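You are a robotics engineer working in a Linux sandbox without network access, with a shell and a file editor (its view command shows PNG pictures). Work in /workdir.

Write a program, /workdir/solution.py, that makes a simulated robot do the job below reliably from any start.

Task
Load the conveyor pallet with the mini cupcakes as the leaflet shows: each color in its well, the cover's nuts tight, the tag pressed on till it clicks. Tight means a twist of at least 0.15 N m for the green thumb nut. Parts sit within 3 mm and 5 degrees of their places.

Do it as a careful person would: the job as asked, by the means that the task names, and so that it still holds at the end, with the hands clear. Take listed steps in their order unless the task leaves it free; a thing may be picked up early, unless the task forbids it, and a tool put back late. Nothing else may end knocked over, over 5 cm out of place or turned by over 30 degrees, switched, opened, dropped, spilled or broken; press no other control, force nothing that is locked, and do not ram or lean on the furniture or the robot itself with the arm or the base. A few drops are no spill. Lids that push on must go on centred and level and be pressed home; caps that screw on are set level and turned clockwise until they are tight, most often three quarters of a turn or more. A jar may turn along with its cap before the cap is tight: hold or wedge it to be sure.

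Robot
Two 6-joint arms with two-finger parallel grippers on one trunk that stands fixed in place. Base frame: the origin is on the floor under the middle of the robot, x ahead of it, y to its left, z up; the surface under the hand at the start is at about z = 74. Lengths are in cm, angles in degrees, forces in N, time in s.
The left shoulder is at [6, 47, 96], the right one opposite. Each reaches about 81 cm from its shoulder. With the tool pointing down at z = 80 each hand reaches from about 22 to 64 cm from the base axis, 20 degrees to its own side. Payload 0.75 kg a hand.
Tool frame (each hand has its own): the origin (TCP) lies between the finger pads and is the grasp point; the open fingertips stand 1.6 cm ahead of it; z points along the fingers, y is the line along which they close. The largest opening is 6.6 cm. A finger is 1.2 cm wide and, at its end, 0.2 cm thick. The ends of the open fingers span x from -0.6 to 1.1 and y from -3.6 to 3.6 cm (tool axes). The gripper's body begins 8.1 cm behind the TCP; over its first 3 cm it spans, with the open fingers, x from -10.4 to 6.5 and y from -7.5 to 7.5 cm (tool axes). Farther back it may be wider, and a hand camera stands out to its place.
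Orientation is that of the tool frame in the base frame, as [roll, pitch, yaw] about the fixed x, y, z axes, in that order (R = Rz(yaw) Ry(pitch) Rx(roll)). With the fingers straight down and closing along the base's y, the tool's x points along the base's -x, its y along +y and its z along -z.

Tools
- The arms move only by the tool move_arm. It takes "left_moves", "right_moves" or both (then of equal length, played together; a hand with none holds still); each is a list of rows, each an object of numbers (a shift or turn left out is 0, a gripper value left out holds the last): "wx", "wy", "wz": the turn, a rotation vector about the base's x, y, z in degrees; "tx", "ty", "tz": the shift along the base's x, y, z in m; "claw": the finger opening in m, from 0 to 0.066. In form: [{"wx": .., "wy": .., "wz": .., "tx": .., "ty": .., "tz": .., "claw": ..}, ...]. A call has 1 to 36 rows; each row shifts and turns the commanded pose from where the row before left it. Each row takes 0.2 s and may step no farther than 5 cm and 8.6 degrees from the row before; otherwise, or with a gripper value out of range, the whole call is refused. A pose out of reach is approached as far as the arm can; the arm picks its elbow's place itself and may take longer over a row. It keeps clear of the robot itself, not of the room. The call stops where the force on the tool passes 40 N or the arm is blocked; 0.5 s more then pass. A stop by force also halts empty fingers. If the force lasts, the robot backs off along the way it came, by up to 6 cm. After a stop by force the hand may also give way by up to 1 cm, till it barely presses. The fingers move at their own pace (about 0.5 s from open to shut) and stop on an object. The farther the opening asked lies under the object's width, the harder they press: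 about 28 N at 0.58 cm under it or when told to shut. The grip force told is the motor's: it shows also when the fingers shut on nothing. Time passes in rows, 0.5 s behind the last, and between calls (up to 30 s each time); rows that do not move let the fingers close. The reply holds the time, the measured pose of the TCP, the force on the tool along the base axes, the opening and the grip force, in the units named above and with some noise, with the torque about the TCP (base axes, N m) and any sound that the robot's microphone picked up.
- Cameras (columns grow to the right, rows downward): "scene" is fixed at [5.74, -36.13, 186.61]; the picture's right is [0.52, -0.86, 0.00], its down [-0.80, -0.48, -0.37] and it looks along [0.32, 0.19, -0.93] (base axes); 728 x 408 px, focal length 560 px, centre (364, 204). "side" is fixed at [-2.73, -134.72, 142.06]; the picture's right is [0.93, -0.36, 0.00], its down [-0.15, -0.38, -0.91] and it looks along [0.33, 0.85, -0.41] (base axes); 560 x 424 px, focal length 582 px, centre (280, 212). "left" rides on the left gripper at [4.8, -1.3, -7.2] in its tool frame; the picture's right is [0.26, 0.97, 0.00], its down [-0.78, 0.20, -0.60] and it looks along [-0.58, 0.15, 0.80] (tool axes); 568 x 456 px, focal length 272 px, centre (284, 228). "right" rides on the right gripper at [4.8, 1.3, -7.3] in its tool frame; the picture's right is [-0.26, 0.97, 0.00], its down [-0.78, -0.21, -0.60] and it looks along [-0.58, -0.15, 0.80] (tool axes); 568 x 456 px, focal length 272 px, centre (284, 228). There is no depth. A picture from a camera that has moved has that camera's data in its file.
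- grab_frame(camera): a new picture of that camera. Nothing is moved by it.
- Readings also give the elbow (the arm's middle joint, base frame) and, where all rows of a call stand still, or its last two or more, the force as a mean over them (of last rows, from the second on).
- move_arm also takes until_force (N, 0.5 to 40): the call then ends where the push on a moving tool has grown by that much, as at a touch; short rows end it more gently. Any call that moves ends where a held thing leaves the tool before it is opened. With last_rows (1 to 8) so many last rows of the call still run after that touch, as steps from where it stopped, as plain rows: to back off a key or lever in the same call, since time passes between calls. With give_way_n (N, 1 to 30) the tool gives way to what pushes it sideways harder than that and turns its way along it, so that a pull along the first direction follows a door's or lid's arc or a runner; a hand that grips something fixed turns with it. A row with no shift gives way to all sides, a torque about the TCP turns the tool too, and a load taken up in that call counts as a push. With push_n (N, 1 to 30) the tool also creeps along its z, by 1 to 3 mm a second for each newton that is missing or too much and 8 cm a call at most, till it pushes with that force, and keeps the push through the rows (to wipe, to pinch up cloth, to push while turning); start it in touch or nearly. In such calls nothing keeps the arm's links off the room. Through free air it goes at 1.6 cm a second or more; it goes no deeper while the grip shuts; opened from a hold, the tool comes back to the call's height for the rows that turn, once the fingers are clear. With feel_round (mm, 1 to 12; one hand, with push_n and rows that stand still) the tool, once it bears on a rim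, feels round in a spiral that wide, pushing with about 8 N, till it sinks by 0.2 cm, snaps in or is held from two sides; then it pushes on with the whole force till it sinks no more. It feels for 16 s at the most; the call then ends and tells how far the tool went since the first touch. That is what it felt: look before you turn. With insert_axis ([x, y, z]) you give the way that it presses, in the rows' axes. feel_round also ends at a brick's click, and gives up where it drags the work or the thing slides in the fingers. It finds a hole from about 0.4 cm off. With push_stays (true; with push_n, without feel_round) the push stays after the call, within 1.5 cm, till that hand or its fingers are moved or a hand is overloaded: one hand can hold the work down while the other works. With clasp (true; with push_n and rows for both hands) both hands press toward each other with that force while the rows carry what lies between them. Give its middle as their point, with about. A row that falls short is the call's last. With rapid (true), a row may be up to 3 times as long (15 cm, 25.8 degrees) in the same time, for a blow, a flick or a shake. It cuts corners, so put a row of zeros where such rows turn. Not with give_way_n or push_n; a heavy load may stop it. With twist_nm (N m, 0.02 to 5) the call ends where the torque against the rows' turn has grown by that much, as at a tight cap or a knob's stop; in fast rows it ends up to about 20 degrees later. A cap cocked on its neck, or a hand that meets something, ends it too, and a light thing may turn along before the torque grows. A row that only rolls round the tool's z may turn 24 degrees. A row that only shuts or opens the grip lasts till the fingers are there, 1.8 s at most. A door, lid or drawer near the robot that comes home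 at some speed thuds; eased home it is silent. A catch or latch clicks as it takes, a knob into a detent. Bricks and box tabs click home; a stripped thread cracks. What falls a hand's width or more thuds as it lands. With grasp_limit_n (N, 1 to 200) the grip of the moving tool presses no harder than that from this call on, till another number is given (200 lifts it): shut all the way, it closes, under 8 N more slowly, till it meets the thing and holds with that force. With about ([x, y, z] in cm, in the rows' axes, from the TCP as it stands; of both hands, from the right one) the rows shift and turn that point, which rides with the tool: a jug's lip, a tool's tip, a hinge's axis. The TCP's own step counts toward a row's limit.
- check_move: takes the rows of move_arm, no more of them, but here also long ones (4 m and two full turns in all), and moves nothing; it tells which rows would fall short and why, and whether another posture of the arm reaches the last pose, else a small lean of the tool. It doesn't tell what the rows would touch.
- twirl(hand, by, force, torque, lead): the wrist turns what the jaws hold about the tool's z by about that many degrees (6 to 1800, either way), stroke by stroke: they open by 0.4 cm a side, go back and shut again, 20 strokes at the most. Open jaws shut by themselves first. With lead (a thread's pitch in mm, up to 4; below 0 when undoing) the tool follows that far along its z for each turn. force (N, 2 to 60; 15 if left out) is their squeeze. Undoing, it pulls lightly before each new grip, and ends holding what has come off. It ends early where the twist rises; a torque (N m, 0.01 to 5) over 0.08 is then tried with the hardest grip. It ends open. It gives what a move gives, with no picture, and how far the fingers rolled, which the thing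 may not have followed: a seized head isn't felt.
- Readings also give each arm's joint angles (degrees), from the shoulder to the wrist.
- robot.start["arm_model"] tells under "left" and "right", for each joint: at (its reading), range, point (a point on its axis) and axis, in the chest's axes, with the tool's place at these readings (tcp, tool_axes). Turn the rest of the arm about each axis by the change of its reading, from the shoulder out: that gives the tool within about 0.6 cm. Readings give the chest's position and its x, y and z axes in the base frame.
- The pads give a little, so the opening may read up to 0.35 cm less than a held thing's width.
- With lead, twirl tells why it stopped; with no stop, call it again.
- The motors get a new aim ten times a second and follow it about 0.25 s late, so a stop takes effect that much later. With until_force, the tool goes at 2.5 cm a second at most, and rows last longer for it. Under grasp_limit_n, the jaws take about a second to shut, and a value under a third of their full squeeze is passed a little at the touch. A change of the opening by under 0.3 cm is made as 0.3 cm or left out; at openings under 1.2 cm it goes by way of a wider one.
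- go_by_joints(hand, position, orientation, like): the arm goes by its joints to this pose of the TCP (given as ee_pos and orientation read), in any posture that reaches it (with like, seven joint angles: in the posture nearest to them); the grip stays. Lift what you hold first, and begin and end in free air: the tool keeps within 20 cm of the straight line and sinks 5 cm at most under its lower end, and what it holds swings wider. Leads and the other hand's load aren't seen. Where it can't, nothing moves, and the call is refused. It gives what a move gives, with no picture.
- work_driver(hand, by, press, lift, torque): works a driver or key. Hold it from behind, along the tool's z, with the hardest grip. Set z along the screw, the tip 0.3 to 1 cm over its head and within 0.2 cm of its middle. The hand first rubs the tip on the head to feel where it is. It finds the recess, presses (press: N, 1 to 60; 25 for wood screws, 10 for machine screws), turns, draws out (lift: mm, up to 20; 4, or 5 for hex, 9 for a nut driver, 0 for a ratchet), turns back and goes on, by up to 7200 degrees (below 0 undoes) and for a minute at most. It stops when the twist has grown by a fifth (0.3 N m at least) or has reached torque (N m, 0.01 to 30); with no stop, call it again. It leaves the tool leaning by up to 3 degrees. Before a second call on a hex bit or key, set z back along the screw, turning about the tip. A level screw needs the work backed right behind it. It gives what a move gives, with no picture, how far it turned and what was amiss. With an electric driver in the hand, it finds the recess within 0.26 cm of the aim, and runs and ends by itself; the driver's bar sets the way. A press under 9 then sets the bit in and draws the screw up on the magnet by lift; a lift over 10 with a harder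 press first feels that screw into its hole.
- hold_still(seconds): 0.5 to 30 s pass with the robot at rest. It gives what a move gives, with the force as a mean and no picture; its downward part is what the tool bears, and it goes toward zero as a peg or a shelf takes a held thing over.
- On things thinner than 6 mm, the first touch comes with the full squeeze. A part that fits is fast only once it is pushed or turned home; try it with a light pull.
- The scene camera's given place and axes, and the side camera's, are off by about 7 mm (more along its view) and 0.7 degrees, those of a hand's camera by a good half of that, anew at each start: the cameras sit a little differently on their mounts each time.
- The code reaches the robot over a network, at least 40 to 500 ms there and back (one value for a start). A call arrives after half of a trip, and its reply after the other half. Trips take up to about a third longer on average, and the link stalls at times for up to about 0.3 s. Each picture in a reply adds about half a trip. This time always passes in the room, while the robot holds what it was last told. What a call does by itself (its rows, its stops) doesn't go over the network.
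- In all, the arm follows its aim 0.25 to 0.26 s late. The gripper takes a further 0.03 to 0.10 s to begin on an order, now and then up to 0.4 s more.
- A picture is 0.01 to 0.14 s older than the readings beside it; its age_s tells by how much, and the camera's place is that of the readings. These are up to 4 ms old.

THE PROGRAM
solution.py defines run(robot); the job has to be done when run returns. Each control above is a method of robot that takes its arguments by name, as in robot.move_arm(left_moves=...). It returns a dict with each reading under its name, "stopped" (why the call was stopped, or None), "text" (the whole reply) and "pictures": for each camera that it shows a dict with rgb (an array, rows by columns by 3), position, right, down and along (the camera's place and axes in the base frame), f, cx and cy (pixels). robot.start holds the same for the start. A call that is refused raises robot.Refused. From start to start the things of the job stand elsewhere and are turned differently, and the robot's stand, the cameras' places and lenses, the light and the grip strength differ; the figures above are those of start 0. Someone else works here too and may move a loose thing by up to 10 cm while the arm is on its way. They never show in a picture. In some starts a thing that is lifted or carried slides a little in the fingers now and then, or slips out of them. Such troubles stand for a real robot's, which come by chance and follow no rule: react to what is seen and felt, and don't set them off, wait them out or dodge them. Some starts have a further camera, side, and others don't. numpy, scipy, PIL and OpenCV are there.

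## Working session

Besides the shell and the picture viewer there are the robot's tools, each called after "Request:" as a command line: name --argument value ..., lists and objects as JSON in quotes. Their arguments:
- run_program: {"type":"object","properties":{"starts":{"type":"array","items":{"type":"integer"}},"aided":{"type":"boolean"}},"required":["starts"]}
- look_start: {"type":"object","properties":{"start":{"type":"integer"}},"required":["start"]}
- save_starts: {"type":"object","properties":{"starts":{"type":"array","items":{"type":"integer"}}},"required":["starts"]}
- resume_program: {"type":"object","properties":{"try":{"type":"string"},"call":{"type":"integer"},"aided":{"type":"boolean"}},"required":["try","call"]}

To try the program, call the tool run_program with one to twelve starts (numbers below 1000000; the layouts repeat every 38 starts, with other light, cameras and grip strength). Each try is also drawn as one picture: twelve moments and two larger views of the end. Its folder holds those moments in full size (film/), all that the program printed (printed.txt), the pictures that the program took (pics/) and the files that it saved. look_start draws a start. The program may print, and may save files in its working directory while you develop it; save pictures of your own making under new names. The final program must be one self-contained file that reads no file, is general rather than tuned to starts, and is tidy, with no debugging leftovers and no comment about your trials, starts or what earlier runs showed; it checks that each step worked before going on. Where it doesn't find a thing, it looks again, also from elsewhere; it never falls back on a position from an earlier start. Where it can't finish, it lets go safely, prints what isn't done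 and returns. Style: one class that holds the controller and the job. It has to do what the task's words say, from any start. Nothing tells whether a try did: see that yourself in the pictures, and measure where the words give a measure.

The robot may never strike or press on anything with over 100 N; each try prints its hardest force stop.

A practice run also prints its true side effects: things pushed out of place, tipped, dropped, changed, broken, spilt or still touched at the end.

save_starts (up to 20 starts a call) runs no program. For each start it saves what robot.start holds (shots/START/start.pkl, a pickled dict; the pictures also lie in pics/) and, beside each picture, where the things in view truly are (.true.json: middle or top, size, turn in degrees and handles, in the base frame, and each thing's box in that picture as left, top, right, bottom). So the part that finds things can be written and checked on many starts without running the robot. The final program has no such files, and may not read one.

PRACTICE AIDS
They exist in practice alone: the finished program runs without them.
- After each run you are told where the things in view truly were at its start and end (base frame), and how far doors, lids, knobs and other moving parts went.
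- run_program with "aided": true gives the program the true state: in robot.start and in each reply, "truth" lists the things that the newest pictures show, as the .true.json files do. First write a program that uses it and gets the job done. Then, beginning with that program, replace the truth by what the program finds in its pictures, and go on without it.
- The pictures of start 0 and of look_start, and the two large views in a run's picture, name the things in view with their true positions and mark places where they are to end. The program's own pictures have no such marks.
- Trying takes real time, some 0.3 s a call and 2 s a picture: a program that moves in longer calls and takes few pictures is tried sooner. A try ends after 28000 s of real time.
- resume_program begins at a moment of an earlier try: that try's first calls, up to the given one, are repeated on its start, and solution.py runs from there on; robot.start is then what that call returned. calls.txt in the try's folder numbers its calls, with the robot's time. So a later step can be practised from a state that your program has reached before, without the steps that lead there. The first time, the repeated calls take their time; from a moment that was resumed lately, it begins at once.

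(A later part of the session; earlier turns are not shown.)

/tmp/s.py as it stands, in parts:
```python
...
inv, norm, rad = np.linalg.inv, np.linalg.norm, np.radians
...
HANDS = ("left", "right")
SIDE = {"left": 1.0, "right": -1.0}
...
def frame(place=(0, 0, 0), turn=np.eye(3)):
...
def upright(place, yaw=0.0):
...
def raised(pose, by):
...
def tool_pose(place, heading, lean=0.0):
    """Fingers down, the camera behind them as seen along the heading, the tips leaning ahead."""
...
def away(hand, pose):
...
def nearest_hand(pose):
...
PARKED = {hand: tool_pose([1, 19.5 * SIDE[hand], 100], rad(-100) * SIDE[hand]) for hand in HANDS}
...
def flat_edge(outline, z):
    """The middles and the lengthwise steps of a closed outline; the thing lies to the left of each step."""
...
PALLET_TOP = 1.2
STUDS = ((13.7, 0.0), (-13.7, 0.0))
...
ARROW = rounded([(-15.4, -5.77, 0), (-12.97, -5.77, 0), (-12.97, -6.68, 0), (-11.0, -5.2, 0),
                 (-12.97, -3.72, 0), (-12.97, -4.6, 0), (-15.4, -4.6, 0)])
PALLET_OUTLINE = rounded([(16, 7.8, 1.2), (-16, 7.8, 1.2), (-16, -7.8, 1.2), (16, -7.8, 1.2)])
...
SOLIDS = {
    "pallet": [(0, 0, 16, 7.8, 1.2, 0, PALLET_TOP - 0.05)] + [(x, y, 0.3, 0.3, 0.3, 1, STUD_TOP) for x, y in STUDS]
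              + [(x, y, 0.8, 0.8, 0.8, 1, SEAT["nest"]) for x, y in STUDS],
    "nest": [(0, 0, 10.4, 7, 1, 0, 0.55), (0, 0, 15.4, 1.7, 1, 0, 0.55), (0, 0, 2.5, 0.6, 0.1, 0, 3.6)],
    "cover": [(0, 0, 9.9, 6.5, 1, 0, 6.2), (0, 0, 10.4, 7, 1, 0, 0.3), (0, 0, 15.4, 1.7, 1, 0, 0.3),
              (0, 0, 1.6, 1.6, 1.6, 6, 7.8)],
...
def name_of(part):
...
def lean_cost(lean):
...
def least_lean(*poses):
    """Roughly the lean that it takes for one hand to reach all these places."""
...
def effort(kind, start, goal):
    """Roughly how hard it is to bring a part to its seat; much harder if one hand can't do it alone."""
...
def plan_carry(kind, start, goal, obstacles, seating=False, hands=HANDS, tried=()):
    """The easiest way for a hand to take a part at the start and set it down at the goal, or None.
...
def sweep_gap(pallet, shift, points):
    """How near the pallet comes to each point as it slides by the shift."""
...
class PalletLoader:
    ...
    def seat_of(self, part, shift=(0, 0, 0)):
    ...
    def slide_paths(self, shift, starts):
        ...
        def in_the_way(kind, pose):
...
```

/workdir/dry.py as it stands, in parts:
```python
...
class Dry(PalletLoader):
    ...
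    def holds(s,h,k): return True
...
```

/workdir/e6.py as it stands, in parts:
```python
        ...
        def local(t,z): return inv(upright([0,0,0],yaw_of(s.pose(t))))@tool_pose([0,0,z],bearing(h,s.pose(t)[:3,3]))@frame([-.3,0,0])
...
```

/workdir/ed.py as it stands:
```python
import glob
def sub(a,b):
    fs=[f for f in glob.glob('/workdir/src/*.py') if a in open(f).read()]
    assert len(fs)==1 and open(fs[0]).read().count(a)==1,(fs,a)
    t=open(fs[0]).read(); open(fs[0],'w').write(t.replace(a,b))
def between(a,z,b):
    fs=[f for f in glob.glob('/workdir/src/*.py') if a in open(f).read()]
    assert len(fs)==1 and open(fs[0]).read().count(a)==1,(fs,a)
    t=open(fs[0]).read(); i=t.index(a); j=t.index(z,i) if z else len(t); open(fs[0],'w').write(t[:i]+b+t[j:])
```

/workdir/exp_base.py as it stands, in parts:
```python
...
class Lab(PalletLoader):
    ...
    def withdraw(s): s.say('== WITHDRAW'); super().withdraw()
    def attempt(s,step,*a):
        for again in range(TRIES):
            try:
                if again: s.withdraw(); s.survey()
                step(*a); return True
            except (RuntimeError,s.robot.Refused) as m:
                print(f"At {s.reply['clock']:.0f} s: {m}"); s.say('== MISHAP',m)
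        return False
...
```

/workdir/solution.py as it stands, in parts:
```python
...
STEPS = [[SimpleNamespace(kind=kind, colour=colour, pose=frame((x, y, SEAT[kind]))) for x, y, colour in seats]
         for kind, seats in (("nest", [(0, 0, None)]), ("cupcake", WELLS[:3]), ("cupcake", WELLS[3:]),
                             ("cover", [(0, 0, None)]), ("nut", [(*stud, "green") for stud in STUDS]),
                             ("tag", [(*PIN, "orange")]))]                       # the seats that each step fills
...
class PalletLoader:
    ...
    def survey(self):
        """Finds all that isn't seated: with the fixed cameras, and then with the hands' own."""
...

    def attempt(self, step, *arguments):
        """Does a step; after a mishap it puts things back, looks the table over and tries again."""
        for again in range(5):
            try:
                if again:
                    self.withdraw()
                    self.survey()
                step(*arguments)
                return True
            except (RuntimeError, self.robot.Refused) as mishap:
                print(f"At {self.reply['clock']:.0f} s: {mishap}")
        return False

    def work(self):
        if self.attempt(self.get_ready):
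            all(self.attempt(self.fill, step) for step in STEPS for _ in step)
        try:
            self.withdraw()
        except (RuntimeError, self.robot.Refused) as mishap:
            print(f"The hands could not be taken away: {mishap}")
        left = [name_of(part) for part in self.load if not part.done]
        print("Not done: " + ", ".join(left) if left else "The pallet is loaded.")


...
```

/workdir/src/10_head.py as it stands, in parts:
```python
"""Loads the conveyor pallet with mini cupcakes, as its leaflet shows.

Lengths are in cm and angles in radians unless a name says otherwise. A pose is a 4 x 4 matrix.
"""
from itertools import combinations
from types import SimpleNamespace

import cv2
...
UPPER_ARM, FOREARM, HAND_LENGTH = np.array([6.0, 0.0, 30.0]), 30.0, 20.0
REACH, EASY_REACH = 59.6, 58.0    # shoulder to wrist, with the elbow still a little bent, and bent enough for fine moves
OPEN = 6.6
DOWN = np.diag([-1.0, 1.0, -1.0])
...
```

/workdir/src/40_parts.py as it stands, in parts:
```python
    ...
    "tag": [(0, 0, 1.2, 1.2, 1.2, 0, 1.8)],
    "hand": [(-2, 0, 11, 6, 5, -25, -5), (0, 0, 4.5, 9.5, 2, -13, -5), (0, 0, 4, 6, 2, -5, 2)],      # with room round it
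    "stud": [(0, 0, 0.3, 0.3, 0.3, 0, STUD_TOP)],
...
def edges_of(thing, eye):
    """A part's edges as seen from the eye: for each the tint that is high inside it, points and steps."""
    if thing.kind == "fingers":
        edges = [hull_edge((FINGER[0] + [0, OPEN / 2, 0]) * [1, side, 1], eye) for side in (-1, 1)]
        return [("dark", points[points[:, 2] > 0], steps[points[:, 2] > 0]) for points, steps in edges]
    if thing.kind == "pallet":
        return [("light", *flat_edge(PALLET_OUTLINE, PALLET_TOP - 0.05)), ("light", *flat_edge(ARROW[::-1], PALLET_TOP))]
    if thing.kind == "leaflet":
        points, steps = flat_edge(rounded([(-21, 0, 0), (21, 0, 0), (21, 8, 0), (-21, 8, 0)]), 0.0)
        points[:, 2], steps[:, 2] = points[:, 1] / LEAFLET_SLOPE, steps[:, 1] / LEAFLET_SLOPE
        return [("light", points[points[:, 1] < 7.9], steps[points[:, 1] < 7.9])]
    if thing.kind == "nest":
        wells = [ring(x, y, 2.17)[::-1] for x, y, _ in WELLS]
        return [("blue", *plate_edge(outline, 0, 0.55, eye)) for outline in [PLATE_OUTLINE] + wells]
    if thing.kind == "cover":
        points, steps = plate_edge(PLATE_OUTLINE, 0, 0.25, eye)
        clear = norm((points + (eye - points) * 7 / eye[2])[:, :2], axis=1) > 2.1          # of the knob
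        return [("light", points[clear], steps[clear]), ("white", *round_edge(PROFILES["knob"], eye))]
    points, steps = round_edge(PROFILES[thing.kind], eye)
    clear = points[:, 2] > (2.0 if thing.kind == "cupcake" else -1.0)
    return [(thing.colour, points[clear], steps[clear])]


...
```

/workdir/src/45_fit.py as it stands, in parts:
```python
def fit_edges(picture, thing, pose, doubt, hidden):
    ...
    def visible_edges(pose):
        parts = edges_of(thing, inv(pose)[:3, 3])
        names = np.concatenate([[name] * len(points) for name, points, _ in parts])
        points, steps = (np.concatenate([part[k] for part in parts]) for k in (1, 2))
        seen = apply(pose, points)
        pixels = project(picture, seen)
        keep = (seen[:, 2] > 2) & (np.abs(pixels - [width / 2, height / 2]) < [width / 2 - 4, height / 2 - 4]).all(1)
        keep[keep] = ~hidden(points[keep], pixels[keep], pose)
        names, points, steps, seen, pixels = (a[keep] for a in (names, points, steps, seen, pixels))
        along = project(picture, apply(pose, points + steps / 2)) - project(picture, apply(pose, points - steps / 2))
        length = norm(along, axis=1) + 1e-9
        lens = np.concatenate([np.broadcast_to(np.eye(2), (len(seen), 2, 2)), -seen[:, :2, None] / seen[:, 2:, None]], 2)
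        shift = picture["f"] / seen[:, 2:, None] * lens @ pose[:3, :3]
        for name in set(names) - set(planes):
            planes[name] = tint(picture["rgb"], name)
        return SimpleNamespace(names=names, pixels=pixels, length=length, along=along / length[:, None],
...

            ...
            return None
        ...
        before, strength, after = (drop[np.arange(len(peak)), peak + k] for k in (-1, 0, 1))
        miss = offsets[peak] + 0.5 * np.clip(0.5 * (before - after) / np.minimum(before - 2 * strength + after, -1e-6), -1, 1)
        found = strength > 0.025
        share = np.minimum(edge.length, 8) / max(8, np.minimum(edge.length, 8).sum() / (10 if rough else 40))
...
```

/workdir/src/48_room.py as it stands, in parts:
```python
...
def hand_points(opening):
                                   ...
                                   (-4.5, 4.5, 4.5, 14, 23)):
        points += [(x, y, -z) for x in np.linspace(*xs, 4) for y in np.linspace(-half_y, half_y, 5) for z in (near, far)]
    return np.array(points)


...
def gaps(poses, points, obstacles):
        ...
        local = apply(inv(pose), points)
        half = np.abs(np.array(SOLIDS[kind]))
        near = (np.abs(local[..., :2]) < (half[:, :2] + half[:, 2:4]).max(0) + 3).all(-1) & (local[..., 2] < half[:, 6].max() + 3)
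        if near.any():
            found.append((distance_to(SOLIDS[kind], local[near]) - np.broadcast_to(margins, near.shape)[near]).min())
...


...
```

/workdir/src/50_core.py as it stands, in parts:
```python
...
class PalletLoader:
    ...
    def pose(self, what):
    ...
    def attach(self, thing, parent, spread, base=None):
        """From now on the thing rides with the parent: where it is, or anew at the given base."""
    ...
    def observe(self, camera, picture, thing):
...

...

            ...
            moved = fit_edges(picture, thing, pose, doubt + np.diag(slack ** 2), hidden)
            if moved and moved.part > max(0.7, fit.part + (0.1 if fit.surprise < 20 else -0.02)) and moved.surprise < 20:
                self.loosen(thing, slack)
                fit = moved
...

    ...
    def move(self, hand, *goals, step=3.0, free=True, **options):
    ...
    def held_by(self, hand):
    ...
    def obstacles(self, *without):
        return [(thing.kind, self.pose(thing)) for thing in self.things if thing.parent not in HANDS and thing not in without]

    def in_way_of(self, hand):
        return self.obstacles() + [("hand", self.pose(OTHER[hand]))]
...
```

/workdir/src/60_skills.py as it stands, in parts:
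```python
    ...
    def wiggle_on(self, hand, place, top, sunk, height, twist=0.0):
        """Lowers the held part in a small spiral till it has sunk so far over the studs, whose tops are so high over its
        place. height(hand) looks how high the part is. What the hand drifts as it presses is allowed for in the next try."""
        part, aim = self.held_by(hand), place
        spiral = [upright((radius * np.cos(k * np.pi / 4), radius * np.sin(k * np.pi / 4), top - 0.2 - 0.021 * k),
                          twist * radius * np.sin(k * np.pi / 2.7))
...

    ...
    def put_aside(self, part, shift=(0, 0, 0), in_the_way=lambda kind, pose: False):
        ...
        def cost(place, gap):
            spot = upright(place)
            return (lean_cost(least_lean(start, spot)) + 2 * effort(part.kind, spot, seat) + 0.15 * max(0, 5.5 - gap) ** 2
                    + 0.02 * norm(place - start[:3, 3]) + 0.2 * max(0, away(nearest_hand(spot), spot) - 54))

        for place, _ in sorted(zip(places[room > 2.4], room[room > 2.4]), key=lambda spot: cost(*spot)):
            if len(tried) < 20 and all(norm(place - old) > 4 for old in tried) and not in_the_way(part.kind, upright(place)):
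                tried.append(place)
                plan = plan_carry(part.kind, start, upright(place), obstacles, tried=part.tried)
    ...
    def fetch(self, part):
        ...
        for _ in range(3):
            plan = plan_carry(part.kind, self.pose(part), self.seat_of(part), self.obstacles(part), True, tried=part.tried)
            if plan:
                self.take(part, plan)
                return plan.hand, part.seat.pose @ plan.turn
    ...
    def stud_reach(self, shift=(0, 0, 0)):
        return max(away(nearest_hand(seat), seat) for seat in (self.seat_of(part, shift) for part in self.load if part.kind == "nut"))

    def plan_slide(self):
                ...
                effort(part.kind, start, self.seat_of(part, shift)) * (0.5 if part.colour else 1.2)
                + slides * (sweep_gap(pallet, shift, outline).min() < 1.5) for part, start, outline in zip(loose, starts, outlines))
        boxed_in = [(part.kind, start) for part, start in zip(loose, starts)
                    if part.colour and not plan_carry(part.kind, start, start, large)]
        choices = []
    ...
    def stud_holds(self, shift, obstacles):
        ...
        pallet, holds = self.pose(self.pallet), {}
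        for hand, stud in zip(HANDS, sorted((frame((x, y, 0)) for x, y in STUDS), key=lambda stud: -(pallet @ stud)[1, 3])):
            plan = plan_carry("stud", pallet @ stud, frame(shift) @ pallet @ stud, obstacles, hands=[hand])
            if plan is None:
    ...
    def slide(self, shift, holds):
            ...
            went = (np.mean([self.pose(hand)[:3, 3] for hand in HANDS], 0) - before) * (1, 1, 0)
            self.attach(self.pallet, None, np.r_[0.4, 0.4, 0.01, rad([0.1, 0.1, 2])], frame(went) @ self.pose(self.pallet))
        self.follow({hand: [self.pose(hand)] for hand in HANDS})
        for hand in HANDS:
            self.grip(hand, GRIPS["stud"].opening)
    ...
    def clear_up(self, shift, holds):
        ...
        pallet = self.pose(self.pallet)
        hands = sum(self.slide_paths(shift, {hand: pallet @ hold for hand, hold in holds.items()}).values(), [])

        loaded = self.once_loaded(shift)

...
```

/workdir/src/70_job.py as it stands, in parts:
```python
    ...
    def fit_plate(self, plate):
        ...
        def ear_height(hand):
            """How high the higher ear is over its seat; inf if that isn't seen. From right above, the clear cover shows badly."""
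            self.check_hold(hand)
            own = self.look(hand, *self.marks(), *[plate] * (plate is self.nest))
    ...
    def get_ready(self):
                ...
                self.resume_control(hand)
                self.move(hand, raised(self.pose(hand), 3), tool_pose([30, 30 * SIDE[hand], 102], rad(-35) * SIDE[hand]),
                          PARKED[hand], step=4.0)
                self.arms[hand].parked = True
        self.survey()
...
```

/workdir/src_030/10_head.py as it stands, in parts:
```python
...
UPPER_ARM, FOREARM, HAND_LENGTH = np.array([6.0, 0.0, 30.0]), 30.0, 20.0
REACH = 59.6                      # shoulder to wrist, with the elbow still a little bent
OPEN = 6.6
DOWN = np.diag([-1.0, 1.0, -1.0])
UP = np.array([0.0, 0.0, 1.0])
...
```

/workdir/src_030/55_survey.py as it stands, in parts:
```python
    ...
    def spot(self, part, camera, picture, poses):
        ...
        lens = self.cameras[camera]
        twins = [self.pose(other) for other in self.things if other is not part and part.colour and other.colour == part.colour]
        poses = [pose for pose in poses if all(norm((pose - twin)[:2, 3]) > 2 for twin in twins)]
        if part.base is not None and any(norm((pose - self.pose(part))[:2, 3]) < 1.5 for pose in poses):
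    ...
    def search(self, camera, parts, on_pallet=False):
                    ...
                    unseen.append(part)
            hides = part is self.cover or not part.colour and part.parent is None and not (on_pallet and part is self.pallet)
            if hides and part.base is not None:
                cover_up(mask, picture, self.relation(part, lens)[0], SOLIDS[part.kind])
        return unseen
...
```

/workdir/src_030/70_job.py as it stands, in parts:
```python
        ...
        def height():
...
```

```bash
cd /workdir && cp -r src src_031 && cat > p.py <<'E'
from ed import *
sub('''REACH, EASY_REACH = 59.6, 58.0    # shoulder to wrist, with the elbow still a little bent, and bent enough for fine moves
''','''REACH = 59.6                      # shoulder to wrist, with the elbow still a little bent
EASY_REACH = 58.0                 # and with it bent enough for fine moves
''')
sub('''(0, 0, 4, 6, 2, -5, 2)],      # with room round it''','''(0, 0, 4, 6, 2, -5, 2)],  # with room round it''')
sub('''        return [("light", *flat_edge(PALLET_OUTLINE, PALLET_TOP - 0.05)), ("light", *flat_edge(ARROW[::-1], PALLET_TOP))]
''','''        return [("light", *flat_edge(PALLET_OUTLINE, PALLET_TOP - 0.05)),
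                ("light", *flat_edge(ARROW[::-1], PALLET_TOP))]
''')
sub('''        lens = np.concatenate([np.broadcast_to(np.eye(2), (len(seen), 2, 2)), -seen[:, :2, None] / seen[:, 2:, None]], 2)
''','''        lens = np.dstack([np.broadcast_to(np.eye(2), (len(seen), 2, 2)), -seen[:, :2] / seen[:, 2:]])
''')
sub('''        miss = offsets[peak] + 0.5 * np.clip(0.5 * (before - after) / np.minimum(before - 2 * strength + after, -1e-6), -1, 1)
''','''        bend = np.minimum(before - 2 * strength + after, -1e-6)
        miss = offsets[peak] + 0.5 * np.clip(0.5 * (before - after) / bend, -1, 1)
''')
sub('''        points += [(x, y, -z) for x in np.linspace(*xs, 4) for y in np.linspace(-half_y, half_y, 5) for z in (near, far)]
''','''        points += [(x, y * half_y, -z) for x in np.linspace(*xs, 4) for y in np.linspace(-1, 1, 5) for z in (near, far)]
''')
sub('''        half = np.abs(np.array(SOLIDS[kind]))
        near = (np.abs(local[..., :2]) < (half[:, :2] + half[:, 2:4]).max(0) + 3).all(-1) & (local[..., 2] < half[:, 6].max() + 3)
''','''        sizes = np.abs(np.array(SOLIDS[kind]))
        near = (np.abs(local[..., :2]) < (sizes[:, :2] + sizes[:, 2:4]).max(0) + 3).all(-1)
        near &= local[..., 2] < sizes[:, 6].max() + 3
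''')
sub('''            if moved and moved.part > max(0.7, fit.part + (0.1 if fit.surprise < 20 else -0.02)) and moved.surprise < 20:
''','''            to_beat = max(0.7, fit.part + (0.1 if fit.surprise < 20 else -0.02))
            if moved and moved.part > to_beat and moved.surprise < 20:
''')
sub('''        return [(thing.kind, self.pose(thing)) for thing in self.things if thing.parent not in HANDS and thing not in without]
''','''        return [(thing.kind, self.pose(thing)) for thing in self.things
                if thing.parent not in HANDS and thing not in without]
''')
sub('''        twins = [self.pose(other) for other in self.things if other is not part and part.colour and other.colour == part.colour]
''','''        twins = [self.pose(other) for other in self.things if other is not part and name_of(other) == name_of(part)]
''')
sub('''            hides = part is self.cover or not part.colour and part.parent is None and not (on_pallet and part is self.pallet)
            if hides and part.base is not None:
''','''            bare = not part.colour and part.parent is None and not (on_pallet and part is self.pallet)
            if part.base is not None and (bare or part is self.cover):
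''')
between('''        """Lowers the held part in a small spiral''','''        part, aim = self.held_by(hand), place''','''        """Lowers the held part in a small spiral till it has sunk so far over the studs, whose tops are so high over
        its place. height(hand) looks how high the part is. What the hand drifts as it presses is allowed for in the
        next try."""
''')
sub('''            return (lean_cost(least_lean(start, spot)) + 2 * effort(part.kind, spot, seat) + 0.15 * max(0, 5.5 - gap) ** 2
                    + 0.02 * norm(place - start[:3, 3]) + 0.2 * max(0, away(nearest_hand(spot), spot) - 54))
''','''            return (lean_cost(least_lean(start, spot)) + 2 * effort(part.kind, spot, seat)
                    + 0.15 * max(0, 5.5 - gap) ** 2 + 0.02 * norm(place - start[:3, 3])
                    + 0.2 * max(0, away(nearest_hand(spot), spot) - 54))
''')
sub('''            if len(tried) < 20 and all(norm(place - old) > 4 for old in tried) and not in_the_way(part.kind, upright(place)):
''','''            untried = len(tried) < 20 and all(norm(place - old) > 4 for old in tried)
            if untried and not in_the_way(part.kind, upright(place)):
''')
sub('''            plan = plan_carry(part.kind, self.pose(part), self.seat_of(part), self.obstacles(part), True, tried=part.tried)
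''','''            plan = plan_carry(part.kind, self.pose(part), self.seat_of(part), self.obstacles(part),
                              seating=True, tried=part.tried)
''')
sub('''        return max(away(nearest_hand(seat), seat) for seat in (self.seat_of(part, shift) for part in self.load if part.kind == "nut"))
''','''        seats = [self.seat_of(part, shift) for part in self.load if part.kind == "nut"]
        return max(away(nearest_hand(seat), seat) for seat in seats)
''')
sub('''                + slides * (sweep_gap(pallet, shift, outline).min() < 1.5) for part, start, outline in zip(loose, starts, outlines))
''','''                + slides * (sweep_gap(pallet, shift, outline).min() < 1.5)
                for part, start, outline in zip(loose, starts, outlines))
''')
sub('''        for hand, stud in zip(HANDS, sorted((frame((x, y, 0)) for x, y in STUDS), key=lambda stud: -(pallet @ stud)[1, 3])):
''','''        studs = sorted((frame((x, y, 0)) for x, y in STUDS), key=lambda stud: -(pallet @ stud)[1, 3])
        for hand, stud in zip(HANDS, studs):
''')
sub('''            self.attach(self.pallet, None, np.r_[0.4, 0.4, 0.01, rad([0.1, 0.1, 2])], frame(went) @ self.pose(self.pallet))
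''','''            self.attach(self.pallet, None, np.r_[0.4, 0.4, 0.01, rad([0.1, 0.1, 2])],
                        frame(went) @ self.pose(self.pallet))
''')
sub('''            """How high the higher ear is over its seat; inf if that isn't seen. From right above, the clear cover shows badly."""
''','''            """How high the higher ear is over its seat; inf if that isn't seen. The clear cover shows badly from
            right above, so only the helper looks at it."""
''')
sub('''                self.move(hand, raised(self.pose(hand), 3), tool_pose([30, 30 * SIDE[hand], 102], rad(-35) * SIDE[hand]),
                          PARKED[hand], step=4.0)
''','''                halfway = tool_pose([30, 30 * SIDE[hand], 102], rad(-35) * SIDE[hand])
                self.move(hand, raised(self.pose(hand), 3), halfway, PARKED[hand], step=4.0)
''')
sub('''self.pallet.pose''','') if 0 else None
sub('''        hands = sum(self.slide_paths(shift, {hand: pallet @ hold for hand, hold in holds.items()}).values(), [])

        loaded''','''        hands = sum(self.slide_paths(shift, {hand: pallet @ hold for hand, hold in holds.items()}).values(), [])
        loaded''')
sub('''"""Loads the conveyor pallet with mini cupcakes, as its leaflet shows.

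''','''"""Loads the conveyor pallet with mini cupcakes, as its leaflet shows.

One Kalman filter holds the errors of the arms and cameras and the poses of all things; every picture corrects it by
fitting the parts' edges. The pallet is first drawn to where the hands reach its studs. Then come the leaflet's steps:
nest, two rows of cupcakes, cover, thumb nuts, tag. Each is checked, and after a mishap it is looked for anew and redone.

''')
E
python p.py; awk 'length>120{print FILENAME":"FNR": "$0}' src/*.py; python dry.py 5 31 | sed -E 's/\([0-5]\.[0-9]\)//g'
```

```text
src/10_head.py:5: nest, two rows of cupcakes, cover, thumb nuts, tag. Each is checked, and after a mishap it is looked for anew and redone.
5 20s wh*:L0 br*:R0 pi*:R6 gr*:L0 gr*:R0 SLIDE[-13.5  10.5][24, 0] ne:R0 wh:L24 pi:R6 br:R0 wh:L0 br:R6 pi:R0 co:L12 gr:R0 gr:L0 or:R6 
31 16s br*:L0 br*:R0 wh*:R0 gr*:R42(8.2) or*:R0 SLIDE[-12.   10.5][45, 0] ne:R0 pi:R12 br:R0 wh:R0 wh:L18 br:R6 pi:R0 co:L30 gr:R0 gr:L0 or:R6 
```

```bash
cd /workdir && cat > p.py <<'E'
from ed import *
sub('''nest, two rows of cupcakes, cover, thumb nuts, tag. Each is checked, and after a mishap it is looked for anew and redone.
''','''nest, two rows of cupcakes, cover, thumb nuts, tag. Each is checked; after a mishap the robot looks anew and redoes it.
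''')
between('''    def attempt(self''','''        left = [name_of''','''    def attempt(self, step, *arguments):
        """Does a step; after a mishap it puts things back, looks the table over and tries again."""
        for again in range(5):
            try:
                if again and step != self.withdraw:
                    self.withdraw()
                    self.survey()
                step(*arguments)
                return True
            except (RuntimeError, self.robot.Refused) as mishap:
                print(f"At {self.reply['clock']:.0f} s: {mishap}")
        return False

    def work(self):
        if self.attempt(self.get_ready):
            all(self.attempt(self.fill, step) for step in STEPS for _ in step)
        if not self.attempt(self.withdraw):
            print("The hands could not be taken away.")
''')
E
python p.py; sed -i 's/if again: s.withdraw(); s.survey()/if again and step!=s.withdraw: s.withdraw(); s.survey()/; s/^TRIES=4/TRIES=5/' exp_base.py; cat src/*.py > solution.py; python -c "import solution"; tail -32 solution.py
```

```text
                if part:
                    self.travel(hand, self.tool_for(hand, *self.taken_from, 2.0))
                    self.look(hand, part)
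                    self.lower(hand, *self.taken_from, 0.0)
                    self.let_go(hand, *self.taken_from, SLACK_RESTING)
                    self.rise(hand)
                self.park(hand)

    def attempt(self, step, *arguments):
        """Does a step; after a mishap it puts things back, looks the table over and tries again."""
        for again in range(5):
            try:
                if again and step != self.withdraw:
                    self.withdraw()
                    self.survey()
                step(*arguments)
                return True
            except (RuntimeError, self.robot.Refused) as mishap:
                print(f"At {self.reply['clock']:.0f} s: {mishap}")
        return False

    def work(self):
        if self.attempt(self.get_ready):
            all(self.attempt(self.fill, step) for step in STEPS for _ in step)
        if not self.attempt(self.withdraw):
            print("The hands could not be taken away.")
        left = [name_of(part) for part in self.load if not part.done]
        print("Not done: " + ", ".join(left) if left else "The pallet is loaded.")


def run(robot):
    PalletLoader(robot).work()
```

Request:
run_program --starts '[1001,1002,1003,1004,1005,1006,1007,1008,1009,1010,1011,1012]'

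```text
start 1001: the program ran to its end; ended at 1637 s after 762 calls; force stops 0; side effects: none; picture: runs/032_start1001/film.png
truly, at the start (base frame, cm): conveyor pallet middle [53.6, -13.1, 75.9], turned -85.0 degrees; nest plate middle [54.3, -50.3, 75.8], turned -8.0 degrees; pink mini cupcake middle [39.5, -25.3, 76.7], turned 94.0 degrees; white mini cupcake middle [35.0, 11.0, 76.7], turned -76.0 degrees; brown mini cupcake middle [34.7, -10.6, 76.7], turned -9.0 degrees; white mini cupcake middle [55.2, 8.2, 76.7], turned -152.0 degrees; brown mini cupcake middle [35.1, -1.5, 76.7], turned -81.0 degrees; pink mini cupcake middle [29.5, -26.7, 76.7], turned 2.0 degrees; clear cover middle [53.6, 24.1, 77.9], turned 2.0 degrees; green thumb nut middle [36.0, -18.9, 74.8], turned 12.0 degrees; green thumb nut middle [44.3, 9.1, 74.8], turned -153.0 degrees; orange tag middle [44.1, -36.7, 74.9], turned 169.0 degrees
truly, at the end (base frame, cm): conveyor pallet middle [46.4, -5.1, 75.9], turned -80.0 degrees; nest plate middle [46.3, -5.1, 77.8], turned 100.0 degrees; pink mini cupcake middle [44.1, -12.3, 77.9], turned 119.0 degrees; white mini cupcake middle [49.7, -4.5, 77.9], turned -142.0 degrees; brown mini cupcake middle [43.1, -5.7, 77.9], turned -13.0 degrees; white mini cupcake middle [41.8, 1.1, 77.9], turned -142.0 degrees; brown mini cupcake middle [51.0, -11.2, 77.9], turned -85.0 degrees; pink mini cupcake middle [48.4, 2.0, 77.9], turned -19.0 degrees; clear cover middle [46.3, -5.1, 80.5], turned -80.0 degrees; green thumb nut middle [48.8, -18.5, 77.8], turned 18.0 degrees; green thumb nut middle [43.9, 8.4, 77.8], turned 124.0 degrees; orange tag middle [43.3, -19.6, 76.1], turned -52.0 degrees
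At 688 s: the cover doesn't go on
At 1519 s: the orange tag isn't where it should be
The pallet is loaded.

start 1002: the program ran to its end; ended at 1396 s after 665 calls; force stops 0; side effects: none; picture: runs/032_start1002/film.png
truly, at the start (base frame, cm): conveyor pallet middle [53.8, -11.7, 75.9], turned -91.0 degrees; nest plate middle [46.6, -44.7, 75.8], turned 172.0 degrees; pink mini cupcake middle [40.7, -20.6, 76.7], turned 102.0 degrees; white mini cupcake middle [29.4, 4.0, 76.7], turned -99.0 degrees; brown mini cupcake middle [32.8, -12.5, 76.7], turned 3.0 degrees; white mini cupcake middle [41.0, -8.1, 76.7], turned -179.0 degrees; brown mini cupcake middle [29.8, -5.3, 76.7], turned -47.0 degrees; pink mini cupcake middle [38.8, -31.2, 76.7], turned 177.0 degrees; clear cover middle [43.0, 31.2, 77.9], turned 48.0 degrees; green thumb nut middle [50.6, 9.6, 74.8], turned 22.0 degrees; green thumb nut middle [60.4, 9.2, 74.8], turned 45.0 degrees; orange tag middle [47.2, -31.8, 74.9], turned -16.0 degrees
truly, at the end (base frame, cm): conveyor pallet middle [45.1, -4.8, 75.9], turned -85.0 degrees; nest plate middle [45.0, -4.8, 77.8], turned -85.0 degrees; pink mini cupcake middle [47.9, 2.2, 77.9], turned 152.0 degrees; white mini cupcake middle [41.0, 1.7, 77.9], turned -79.0 degrees; brown mini cupcake middle [48.8, -11.3, 77.9], turned -6.0 degrees; white mini cupcake middle [48.3, -4.6, 77.9], turned 85.0 degrees; brown mini cupcake middle [41.7, -4.9, 77.9], turned -72.0 degrees; pink mini cupcake middle [42.1, -11.9, 77.9], turned -164.0 degrees; clear cover middle [45.1, -4.9, 80.5], turned 95.0 degrees; green thumb nut middle [44.0, 8.8, 77.8], turned -82.0 degrees; green thumb nut middle [46.2, -18.5, 77.8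], turned 34.0 degrees; orange tag middle [40.7, -19.1, 76.1], turned 65.0 degrees
At 70 s: the white cupcake isn't where it should be
The pallet is loaded.

start 1003: the program ran to its end; ended at 1303 s after 641 calls; force stops 0; side effects: none; picture: runs/032_start1003/film.png
truly, at the start (base frame, cm): conveyor pallet middle [50.4, -7.7, 75.9], turned -92.0 degrees; nest plate middle [47.0, -43.0, 75.8], turned -2.0 degrees; pink mini cupcake middle [30.5, -19.7, 76.7], turned 80.0 degrees; white mini cupcake middle [33.9, 10.6, 76.7], turned 12.0 degrees; brown mini cupcake middle [30.2, -5.1, 76.7], turned -173.0 degrees; white mini cupcake middle [36.5, -12.4, 76.7], turned 51.0 degrees; brown mini cupcake middle [33.0, 2.4, 76.7], turned -3.0 degrees; pink mini cupcake middle [41.7, -30.6, 76.7], turned 49.0 degrees; clear cover middle [41.6, 32.5, 77.9], turned 106.0 degrees; green thumb nut middle [50.8, 12.2, 74.8], turned 49.0 degrees; green thumb nut middle [62.6, -5.0, 74.8], turned -58.0 degrees; orange tag middle [62.3, -15.5, 74.9], turned 6.0 degrees; cupcake pallet leaflet middle [77.0, -8.1, 87.3], turned -89.0 degrees
truly, at the end (base frame, cm): conveyor pallet middle [46.2, -5.1, 75.9], turned -87.0 degrees; nest plate middle [46.2, -5.1, 77.8], turned 93.0 degrees; pink mini cupcake middle [43.2, -11.9, 77.9], turned 77.0 degrees; white mini cupcake middle [42.6, 1.6, 77.9], turned -42.0 degrees; brown mini cupcake middle [43.0, -5.2, 77.9], turned 159.0 degrees; white mini cupcake middle [49.6, -4.8, 77.9], turned 6.0 degrees; brown mini cupcake middle [50.0, -11.6, 77.9], turned -15.0 degrees; pink mini cupcake middle [49.2, 1.9, 77.9], turned 51.0 degrees; clear cover middle [46.2, -5.1, 80.5], turned 93.0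 degrees; green thumb nut middle [45.5, 8.6, 77.8], turned -40.0 degrees; green thumb nut middle [46.8, -18.7, 77.8], turned -18.0 degrees; orange tag middle [41.3, -19.1, 76.1], turned 23.0 degrees
At 381 s: the white cupcake isn't where it should be
The pallet is loaded.

start 1004: the program ran to its end; ended at 1591 s after 792 calls; force stops 0; side effects: none; picture: runs/032_start1004/film.png
truly, at the start (base frame, cm): conveyor pallet middle [53.0, -7.8, 75.9], turned -91.0 degrees; nest plate middle [64.4, -35.9, 75.8], turned -8.0 degrees; pink mini cupcake middle [39.1, -16.8, 76.7], turned -143.0 degrees; white mini cupcake middle [31.6, 11.4, 76.7], turned -175.0 degrees; brown mini cupcake middle [35.4, 1.1, 76.7], turned 15.0 degrees; white mini cupcake middle [37.1, -7.3, 76.7], turned 51.0 degrees; brown mini cupcake middle [51.6, 16.3, 76.7], turned -144.0 degrees; pink mini cupcake middle [31.1, -15.3, 76.7], turned -125.0 degrees; clear cover middle [40.0, 37.7, 77.9], turned -91.0 degrees; green thumb nut middle [65.4, 14.8, 74.8], turned -107.0 degrees; green thumb nut middle [64.5, 26.8, 74.8], turned -10.0 degrees; orange tag middle [41.8, 0.1, 74.9], turned 13.0 degrees
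truly, at the end (base frame, cm): conveyor pallet middle [44.5, -3.8, 75.9], turned -87.0 degrees; nest plate middle [44.5, -3.8, 77.8], turned 93.0 degrees; pink mini cupcake middle [41.4, -10.6, 77.9], turned -138.0 degrees; white mini cupcake middle [40.9, 2.8, 77.9], turned -156.0 degrees; brown mini cupcake middle [48.1, -10.3, 77.9], turned 2.0 degrees; white mini cupcake middle [47.8, -3.8, 77.9], turned 24.0 degrees; brown mini cupcake middle [41.1, -4.0, 77.9], turned -140.0 degrees; pink mini cupcake middle [47.5, 3.1, 77.9], turned -107.0 degrees; clear cover middle [44.4, -3.7, 80.5], turned -87.0 degrees; green thumb nut middle [43.8, 9.9, 77.8], turned 160.0 degrees; green thumb nut middle [45.1, -17.5, 77.8], turned -29.0 degrees; orange tag middle [39.5, -17.9, 76.1], turned 17.0 degrees
At 656 s: the cover doesn't go down
At 1188 s: the green nut isn't where it should be
The pallet is loaded.

start 1005: the program ran to its end; ended at 1365 s after 619 calls; force stops 0; side effects: none; picture: runs/032_start1005/film.png
truly, at the start (base frame, cm): conveyor pallet middle [47.8, -14.4, 75.9], turned -89.0 degrees; nest plate middle [37.3, -49.9, 75.8], turned -1.0 degrees; pink mini cupcake middle [29.3, -24.9, 76.7], turned 105.0 degrees; white mini cupcake middle [31.9, 5.6, 76.7], turned -4.0 degrees; brown mini cupcake middle [31.1, -10.5, 76.7], turned 12.0 degrees; white mini cupcake middle [27.8, -18.0, 76.7], turned 99.0 degrees; brown mini cupcake middle [31.4, -3.1, 76.7], turned -84.0 degrees; pink mini cupcake middle [43.4, -37.0, 76.7], turned 78.0 degrees; clear cover middle [40.5, 21.0, 77.9], turned -1.0 degrees; green thumb nut middle [39.9, 8.0, 74.8], turned -29.0 degrees; green thumb nut middle [55.5, 10.4, 74.8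], turned -171.0 degrees; orange tag middle [29.6, -32.5, 74.9], turned -46.0 degrees; cupcake pallet leaflet middle [69.7, -5.4, 87.3], turned -90.0 degrees
truly, at the end (base frame, cm): conveyor pallet middle [45.2, -6.3, 75.9], turned -84.0 degrees; nest plate middle [45.2, -6.3, 77.8], turned 96.0 degrees; pink mini cupcake middle [42.5, -13.6, 77.9], turned 110.0 degrees; white mini cupcake middle [41.0, -0.1, 77.9], turned -13.0 degrees; brown mini cupcake middle [41.7, -6.7, 77.9], turned -13.0 degrees; white mini cupcake middle [48.4, -6.1, 77.9], turned 60.0 degrees; brown mini cupcake middle [49.2, -12.9, 77.9], turned -94.0 degrees; pink mini cupcake middle [47.8, 0.7, 77.9], turned 114.0 degrees; clear cover middle [45.2, -6.2, 80.5], turned -84.0 degrees; green thumb nut middle [43.7, 7.3, 77.8], turned -110.0 degrees; green thumb nut middle [46.7, -19.9, 77.8], turned -164.0 degrees; orange tag middle [41.1, -20.7, 76.1], turned 19.0 degrees
At 182 s: stopped in row 6 (right hand): the held thing left the tool; the commanded pose is now the measured one
The pallet is loaded.

start 1006: the program ran to its end; ended at 1375 s after 630 calls; force stops 0; side effects: none; picture: runs/032_start1006/film.png
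truly, at the start (base frame, cm): conveyor pallet middle [52.0, -12.9, 75.9], turned -93.0 degrees; nest plate middle [47.2, -50.3, 75.8], turned -16.0 degrees; pink mini cupcake middle [46.3, -34.3, 76.7], turned -29.0 degrees; white mini cupcake middle [35.4, 13.4, 76.7], turned -59.0 degrees; brown mini cupcake middle [32.7, -14.8, 76.7], turned 7.0 degrees; white mini cupcake middle [30.6, -22.2, 76.7], turned 25.0 degrees; brown mini cupcake middle [29.6, -1.6, 76.7], turned -33.0 degrees; pink mini cupcake middle [33.2, -31.2, 76.7], turned -100.0 degrees; clear cover middle [57.1, 23.6, 77.9], turned -7.0 degrees; green thumb nut middle [42.3, 6.7, 74.8], turned 98.0 degrees; green thumb nut middle [36.1, -0.6, 74.8], turned 11.0 degrees; orange tag middle [56.7, -32.5, 74.9], turned 161.0 degrees; cupcake pallet leaflet middle [77.6, -20.9, 87.3], turned -94.0 degrees
truly, at the end (base frame, cm): conveyor pallet middle [46.4, -4.7, 75.9], turned -89.0 degrees; nest plate middle [46.5, -4.7, 77.8], turned 91.0 degrees; pink mini cupcake middle [49.7, 2.1, 77.9], turned 16.0 degrees; white mini cupcake middle [43.1, 2.2, 77.9], turned -60.0 degrees; brown mini cupcake middle [49.8, -11.4, 77.9], turned 8.0 degrees; white mini cupcake middle [49.8, -4.7, 77.9], turned -18.0 degrees; brown mini cupcake middle [43.1, -4.6, 77.9], turned -62.0 degrees; pink mini cupcake middle [43.0, -11.6, 77.9], turned -84.0 degrees; clear cover middle [46.4, -4.6, 80.5], turned -89.0 degrees; green thumb nut middle [46.3, 9.0, 77.8], turned 24.0 degrees; green thumb nut middle [46.6, -18.4, 77.8], turned 14.0 degrees; orange tag middle [41.0, -18.5, 76.1], turned -122.0 degrees
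The pallet is loaded.

start 1007: the program ran to its end; ended at 1177 s after 580 calls; force stops 0; side effects: none; picture: runs/032_start1007/film.png
truly, at the start (base frame, cm): conveyor pallet middle [48.5, -3.3, 75.9], turned -83.0 degrees; nest plate middle [48.5, -42.9, 75.8], turned 161.0 degrees; pink mini cupcake middle [29.5, -15.9, 76.7], turned -168.0 degrees; white mini cupcake middle [42.6, 18.8, 76.7], turned -176.0 degrees; brown mini cupcake middle [33.7, -26.1, 76.7], turned 101.0 degrees; white mini cupcake middle [27.0, -7.8, 76.7], turned 19.0 degrees; brown mini cupcake middle [32.4, 4.7, 76.7], turned -33.0 degrees; pink mini cupcake middle [41.2, -26.6, 76.7], turned 5.0 degrees; clear cover middle [40.3, 32.9, 77.9], turned -2.0 degrees; green thumb nut middle [24.8, 1.4, 74.8], turned 92.0 degrees; green thumb nut middle [52.6, 17.7, 74.8], turned 115.0 degrees; orange tag middle [50.8, -25.8, 74.9], turned -55.0 degrees; cupcake pallet leaflet middle [73.7, -1.1, 87.3], turned -84.0 degrees
truly, at the end (base frame, cm): conveyor pallet middle [41.6, -1.8, 75.9], turned -80.0 degrees; nest plate middle [41.5, -1.8, 77.8], turned -80.0 degrees; pink mini cupcake middle [39.3, -9.2, 77.9], turned -159.0 degrees; white mini cupcake middle [37.0, 4.3, 77.9], turned -166.0 degrees; brown mini cupcake middle [46.1, -8.0, 77.9], turned 125.0 degrees; white mini cupcake middle [44.7, -1.3, 77.9], turned -17.0 degrees; brown mini cupcake middle [38.1, -2.3, 77.9], turned 21.0 degrees; pink mini cupcake middle [43.6, 5.3, 77.9], turned 30.0 degrees; clear cover middle [41.6, -1.8, 80.5], turned -80.0 degrees; green thumb nut middle [44.0, -15.3, 77.8], turned 121.0 degrees; green thumb nut middle [39.2, 11.7, 77.8], turned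 12.0 degrees; orange tag middle [38.5, -16.4, 76.1], turned 15.0 degrees
The pallet is loaded.

start 1008: the program ran to its end; ended at 1369 s after 714 calls; force stops 0; side effects: none; picture: runs/032_start1008/film.png
truly, at the start (base frame, cm): conveyor pallet middle [46.5, -8.5, 75.9], turned -90.0 degrees; nest plate middle [38.9, -51.2, 75.8], turned 51.0 degrees; pink mini cupcake middle [58.1, -30.0, 76.7], turned -138.0 degrees; white mini cupcake middle [42.9, 13.8, 76.7], turned 77.0 degrees; brown mini cupcake middle [31.7, 1.0, 76.7], turned -1.0 degrees; white mini cupcake middle [30.0, -11.7, 76.7], turned 63.0 degrees; brown mini cupcake middle [27.2, 12.3, 76.7], turned -91.0 degrees; pink mini cupcake middle [26.0, -22.2, 76.7], turned 170.0 degrees; clear cover middle [51.5, 31.6, 77.9], turned -19.0 degrees; green thumb nut middle [57.6, -1.2, 74.8], turned -2.0 degrees; green thumb nut middle [60.5, 10.2, 74.8], turned -95.0 degrees; orange tag middle [32.6, -21.6, 74.9], turned 22.0 degrees
truly, at the end (base frame, cm): conveyor pallet middle [43.7, -7.2, 75.9], turned -86.0 degrees; nest plate middle [43.7, -7.2, 77.8], turned 94.0 degrees; pink mini cupcake middle [46.6, -0.3, 77.9], turned -106.0 degrees; white mini cupcake middle [40.0, -0.6, 77.9], turned 81.0 degrees; brown mini cupcake middle [40.1, -7.5, 77.9], turned -28.0 degrees; white mini cupcake middle [47.0, -7.1, 77.9], turned 36.0 degrees; brown mini cupcake middle [47.4, -13.9, 77.9], turned -132.0 degrees; pink mini cupcake middle [40.6, -14.3, 77.9], turned 173.0 degrees; clear cover middle [43.8, -7.2, 80.5], turned -86.0 degrees; green thumb nut middle [42.9, 6.5, 77.8], turned -27.0 degrees; green thumb nut middle [44.6, -20.9, 77.8], turned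 -88.0 degrees; orange tag middle [39.0, -21.3, 76.1], turned 72.0 degrees
At 458 s: the cover doesn't go down
At 531 s: the cover doesn't go down
The pallet is loaded.

start 1009: the program ran to its end; ended at 1515 s after 649 calls; force stops 0; side effects: none; picture: runs/032_start1009/film.png
truly, at the start (base frame, cm): conveyor pallet middle [49.7, 1.2, 75.9], turned -95.0 degrees; nest plate middle [44.2, -41.4, 75.8], turned -86.0 degrees; pink mini cupcake middle [23.8, 2.6, 76.7], turned 177.0 degrees; white mini cupcake middle [32.6, 27.0, 76.7], turned -68.0 degrees; brown mini cupcake middle [33.0, 5.2, 76.7], turned -4.0 degrees; white mini cupcake middle [24.6, -4.4, 76.7], turned 172.0 degrees; brown mini cupcake middle [32.8, 18.3, 76.7], turned -24.0 degrees; pink mini cupcake middle [57.0, -23.1, 76.7], turned -141.0 degrees; clear cover middle [44.0, 41.5, 77.9], turned 4.0 degrees; green thumb nut middle [44.7, 23.8, 74.8], turned 36.0 degrees; green thumb nut middle [48.5, 29.1, 74.8], turned -124.0 degrees; orange tag middle [37.1, -13.3, 74.9], turned -27.0 degrees
truly, at the end (base frame, cm): conveyor pallet middle [39.7, -1.6, 75.9], turned -92.0 degrees; nest plate middle [39.6, -1.6, 77.8], turned -92.0 degrees; pink mini cupcake middle [43.4, 5.0, 77.9], turned 144.0 degrees; white mini cupcake middle [36.5, 5.4, 77.9], turned -86.0 degrees; brown mini cupcake middle [42.9, -8.5, 77.9], turned -6.0 degrees; white mini cupcake middle [42.9, -1.8, 77.9], turned 154.0 degrees; brown mini cupcake middle [36.2, -1.4, 77.9], turned 4.0 degrees; pink mini cupcake middle [35.9, -8.3, 77.9], turned -159.0 degrees; clear cover middle [39.7, -1.5, 80.5], turned -92.0 degrees; green thumb nut middle [39.2, -15.3, 77.8], turned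 33.0 degrees; green thumb nut middle [40.2, 12.1, 77.8], turned 109.0 degrees; orange tag middle [33.6, -15.2, 76.1], turned 16.0 degrees
The pallet is loaded.

start 1010: the program ran to its end; ended at 1596 s after 775 calls; force stops 0; side effects: none; picture: runs/032_start1010/film.png
truly, at the start (base frame, cm): conveyor pallet middle [52.9, -4.4, 75.9], turned -96.0 degrees; nest plate middle [45.1, -40.9, 75.8], turned -23.0 degrees; pink mini cupcake middle [29.6, -13.5, 76.7], turned 16.0 degrees; white mini cupcake middle [33.9, 16.5, 76.7], turned -143.0 degrees; brown mini cupcake middle [33.0, 0.7, 76.7], turned -1.0 degrees; white mini cupcake middle [38.5, -9.4, 76.7], turned 63.0 degrees; brown mini cupcake middle [37.1, 7.9, 76.7], turned -43.0 degrees; pink mini cupcake middle [38.6, -17.3, 76.7], turned 84.0 degrees; clear cover middle [57.3, 32.1, 77.9], turned 12.0 degrees; green thumb nut middle [42.3, 16.7, 74.8], turned -74.0 degrees; green thumb nut middle [55.0, 16.5, 74.8], turned -175.0 degrees; orange tag middle [33.1, -20.5, 74.9], turned 7.0 degrees
truly, at the end (base frame, cm): conveyor pallet middle [45.9, -3.0, 75.9], turned -93.0 degrees; nest plate middle [45.9, -3.0, 77.8], turned 87.0 degrees; pink mini cupcake middle [49.6, 3.6, 77.9], turned 58.0 degrees; white mini cupcake middle [42.9, 4.0, 77.9], turned -146.0 degrees; brown mini cupcake middle [48.7, -9.9, 77.9], turned -19.0 degrees; white mini cupcake middle [49.2, -3.1, 77.9], turned 15.0 degrees; brown mini cupcake middle [42.6, -2.8, 77.9], turned -32.0 degrees; pink mini cupcake middle [42.0, -9.5, 77.9], turned 77.0 degrees; clear cover middle [45.9, -3.0, 80.5], turned 87.0 degrees; green thumb nut middle [45.2, -16.7, 77.8], turned -60.0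 degrees; green thumb nut middle [46.7, 10.7, 77.8], turned 78.0 degrees; orange tag middle [39.6, -16.5, 76.1], turned 96.0 degrees
At 585 s: the left hand doesn't get to its place
At 1495 s: the orange tag doesn't go on
The pallet is loaded.

start 1011: the program ran to its end; ended at 1386 s after 682 calls; force stops 0; side effects: none; picture: runs/032_start1011/film.png
truly, at the start (base frame, cm): conveyor pallet middle [51.5, -8.5, 75.9], turned -90.0 degrees; nest plate middle [40.6, -49.7, 75.8], turned -116.0 degrees; pink mini cupcake middle [44.8, -28.8, 76.7], turned 5.0 degrees; white mini cupcake middle [35.8, 12.1, 76.7], turned -141.0 degrees; brown mini cupcake middle [33.9, -11.0, 76.7], turned 12.0 degrees; white mini cupcake middle [38.1, -26.5, 76.7], turned -175.0 degrees; brown mini cupcake middle [33.1, 4.1, 76.7], turned -33.0 degrees; pink mini cupcake middle [29.6, -27.0, 76.7], turned 177.0 degrees; clear cover middle [47.2, 26.0, 77.9], turned -4.0 degrees; green thumb nut middle [42.4, 12.0, 74.8], turned 50.0 degrees; green thumb nut middle [63.3, 11.5, 74.8], turned 101.0 degrees; orange tag middle [31.6, -20.9, 74.9], turned -176.0 degrees
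truly, at the end (base frame, cm): conveyor pallet middle [41.5, -2.9, 75.9], turned -87.0 degrees; nest plate middle [41.6, -2.9, 77.8], turned -87.0 degrees; pink mini cupcake middle [44.5, 4.0, 77.9], turned 38.0 degrees; white mini cupcake middle [37.8, 3.7, 77.9], turned -139.0 degrees; brown mini cupcake middle [45.3, -9.5, 77.9], turned 15.0 degrees; white mini cupcake middle [44.8, -2.8, 77.9], turned 172.0 degrees; brown mini cupcake middle [38.2, -3.1, 77.9], turned -65.0 degrees; pink mini cupcake middle [38.4, -9.7, 77.9], turned 179.0 degrees; clear cover middle [41.6, -2.9, 80.5], turned -87.0 degrees; green thumb nut middle [40.8, 10.8, 77.8], turned -53.0 degrees; green thumb nut middle [42.2, -16.6, 77.8], turned 75.0 degrees; orange tag middle [36.6, -17.0, 76.1], turned -127.0 degrees
The pallet is loaded.

start 1012: the program ran to its end; ended at 1206 s after 586 calls; force stops 0; side effects: none; picture: runs/032_start1012/film.png
truly, at the start (base frame, cm): conveyor pallet middle [46.5, -3.5, 75.9], turned -90.0 degrees; nest plate middle [39.4, -43.1, 75.8], turned -29.0 degrees; pink mini cupcake middle [40.9, -25.0, 76.7], turned -20.0 degrees; white mini cupcake middle [30.8, 17.2, 76.7], turned 100.0 degrees; brown mini cupcake middle [31.8, 0.1, 76.7], turned 179.0 degrees; white mini cupcake middle [32.7, -14.1, 76.7], turned 111.0 degrees; brown mini cupcake middle [24.3, -4.6, 76.7], turned -42.0 degrees; pink mini cupcake middle [31.2, -23.5, 76.7], turned 92.0 degrees; clear cover middle [38.5, 38.2, 77.9], turned -54.0 degrees; green thumb nut middle [53.2, 15.8, 74.8], turned -107.0 degrees; green thumb nut middle [41.0, 16.4, 74.8], turned 65.0 degrees; orange tag middle [47.6, -24.7, 74.9], turned 85.0 degrees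; cupcake pallet leaflet middle [69.6, -9.6, 87.3], turned -90.0 degrees
truly, at the end (base frame, cm): conveyor pallet middle [45.5, -4.4, 75.9], turned -88.0 degrees; nest plate middle [45.6, -4.3, 77.8], turned 92.0 degrees; pink mini cupcake middle [48.7, 2.5, 77.9], turned 12.0 degrees; white mini cupcake middle [41.9, 2.4, 77.9], turned 101.0 degrees; brown mini cupcake middle [42.2, -4.5, 77.9], turned 150.0 degrees; white mini cupcake middle [49.0, -4.2, 77.9], turned 66.0 degrees; brown mini cupcake middle [49.1, -11.1, 77.9], turned -26.0 degrees; pink mini cupcake middle [42.2, -11.2, 77.9], turned 93.0 degrees; clear cover middle [45.6, -4.3, 80.5], turned -88.0 degrees; green thumb nut middle [45.2, 9.3, 77.8], turned 177.0 degrees; green thumb nut middle [45.9, -18.1, 77.8], turned 84.0 degrees; orange tag middle [40.3, -18.3, 76.1], turned 147.0 degrees
The pallet is loaded.
```

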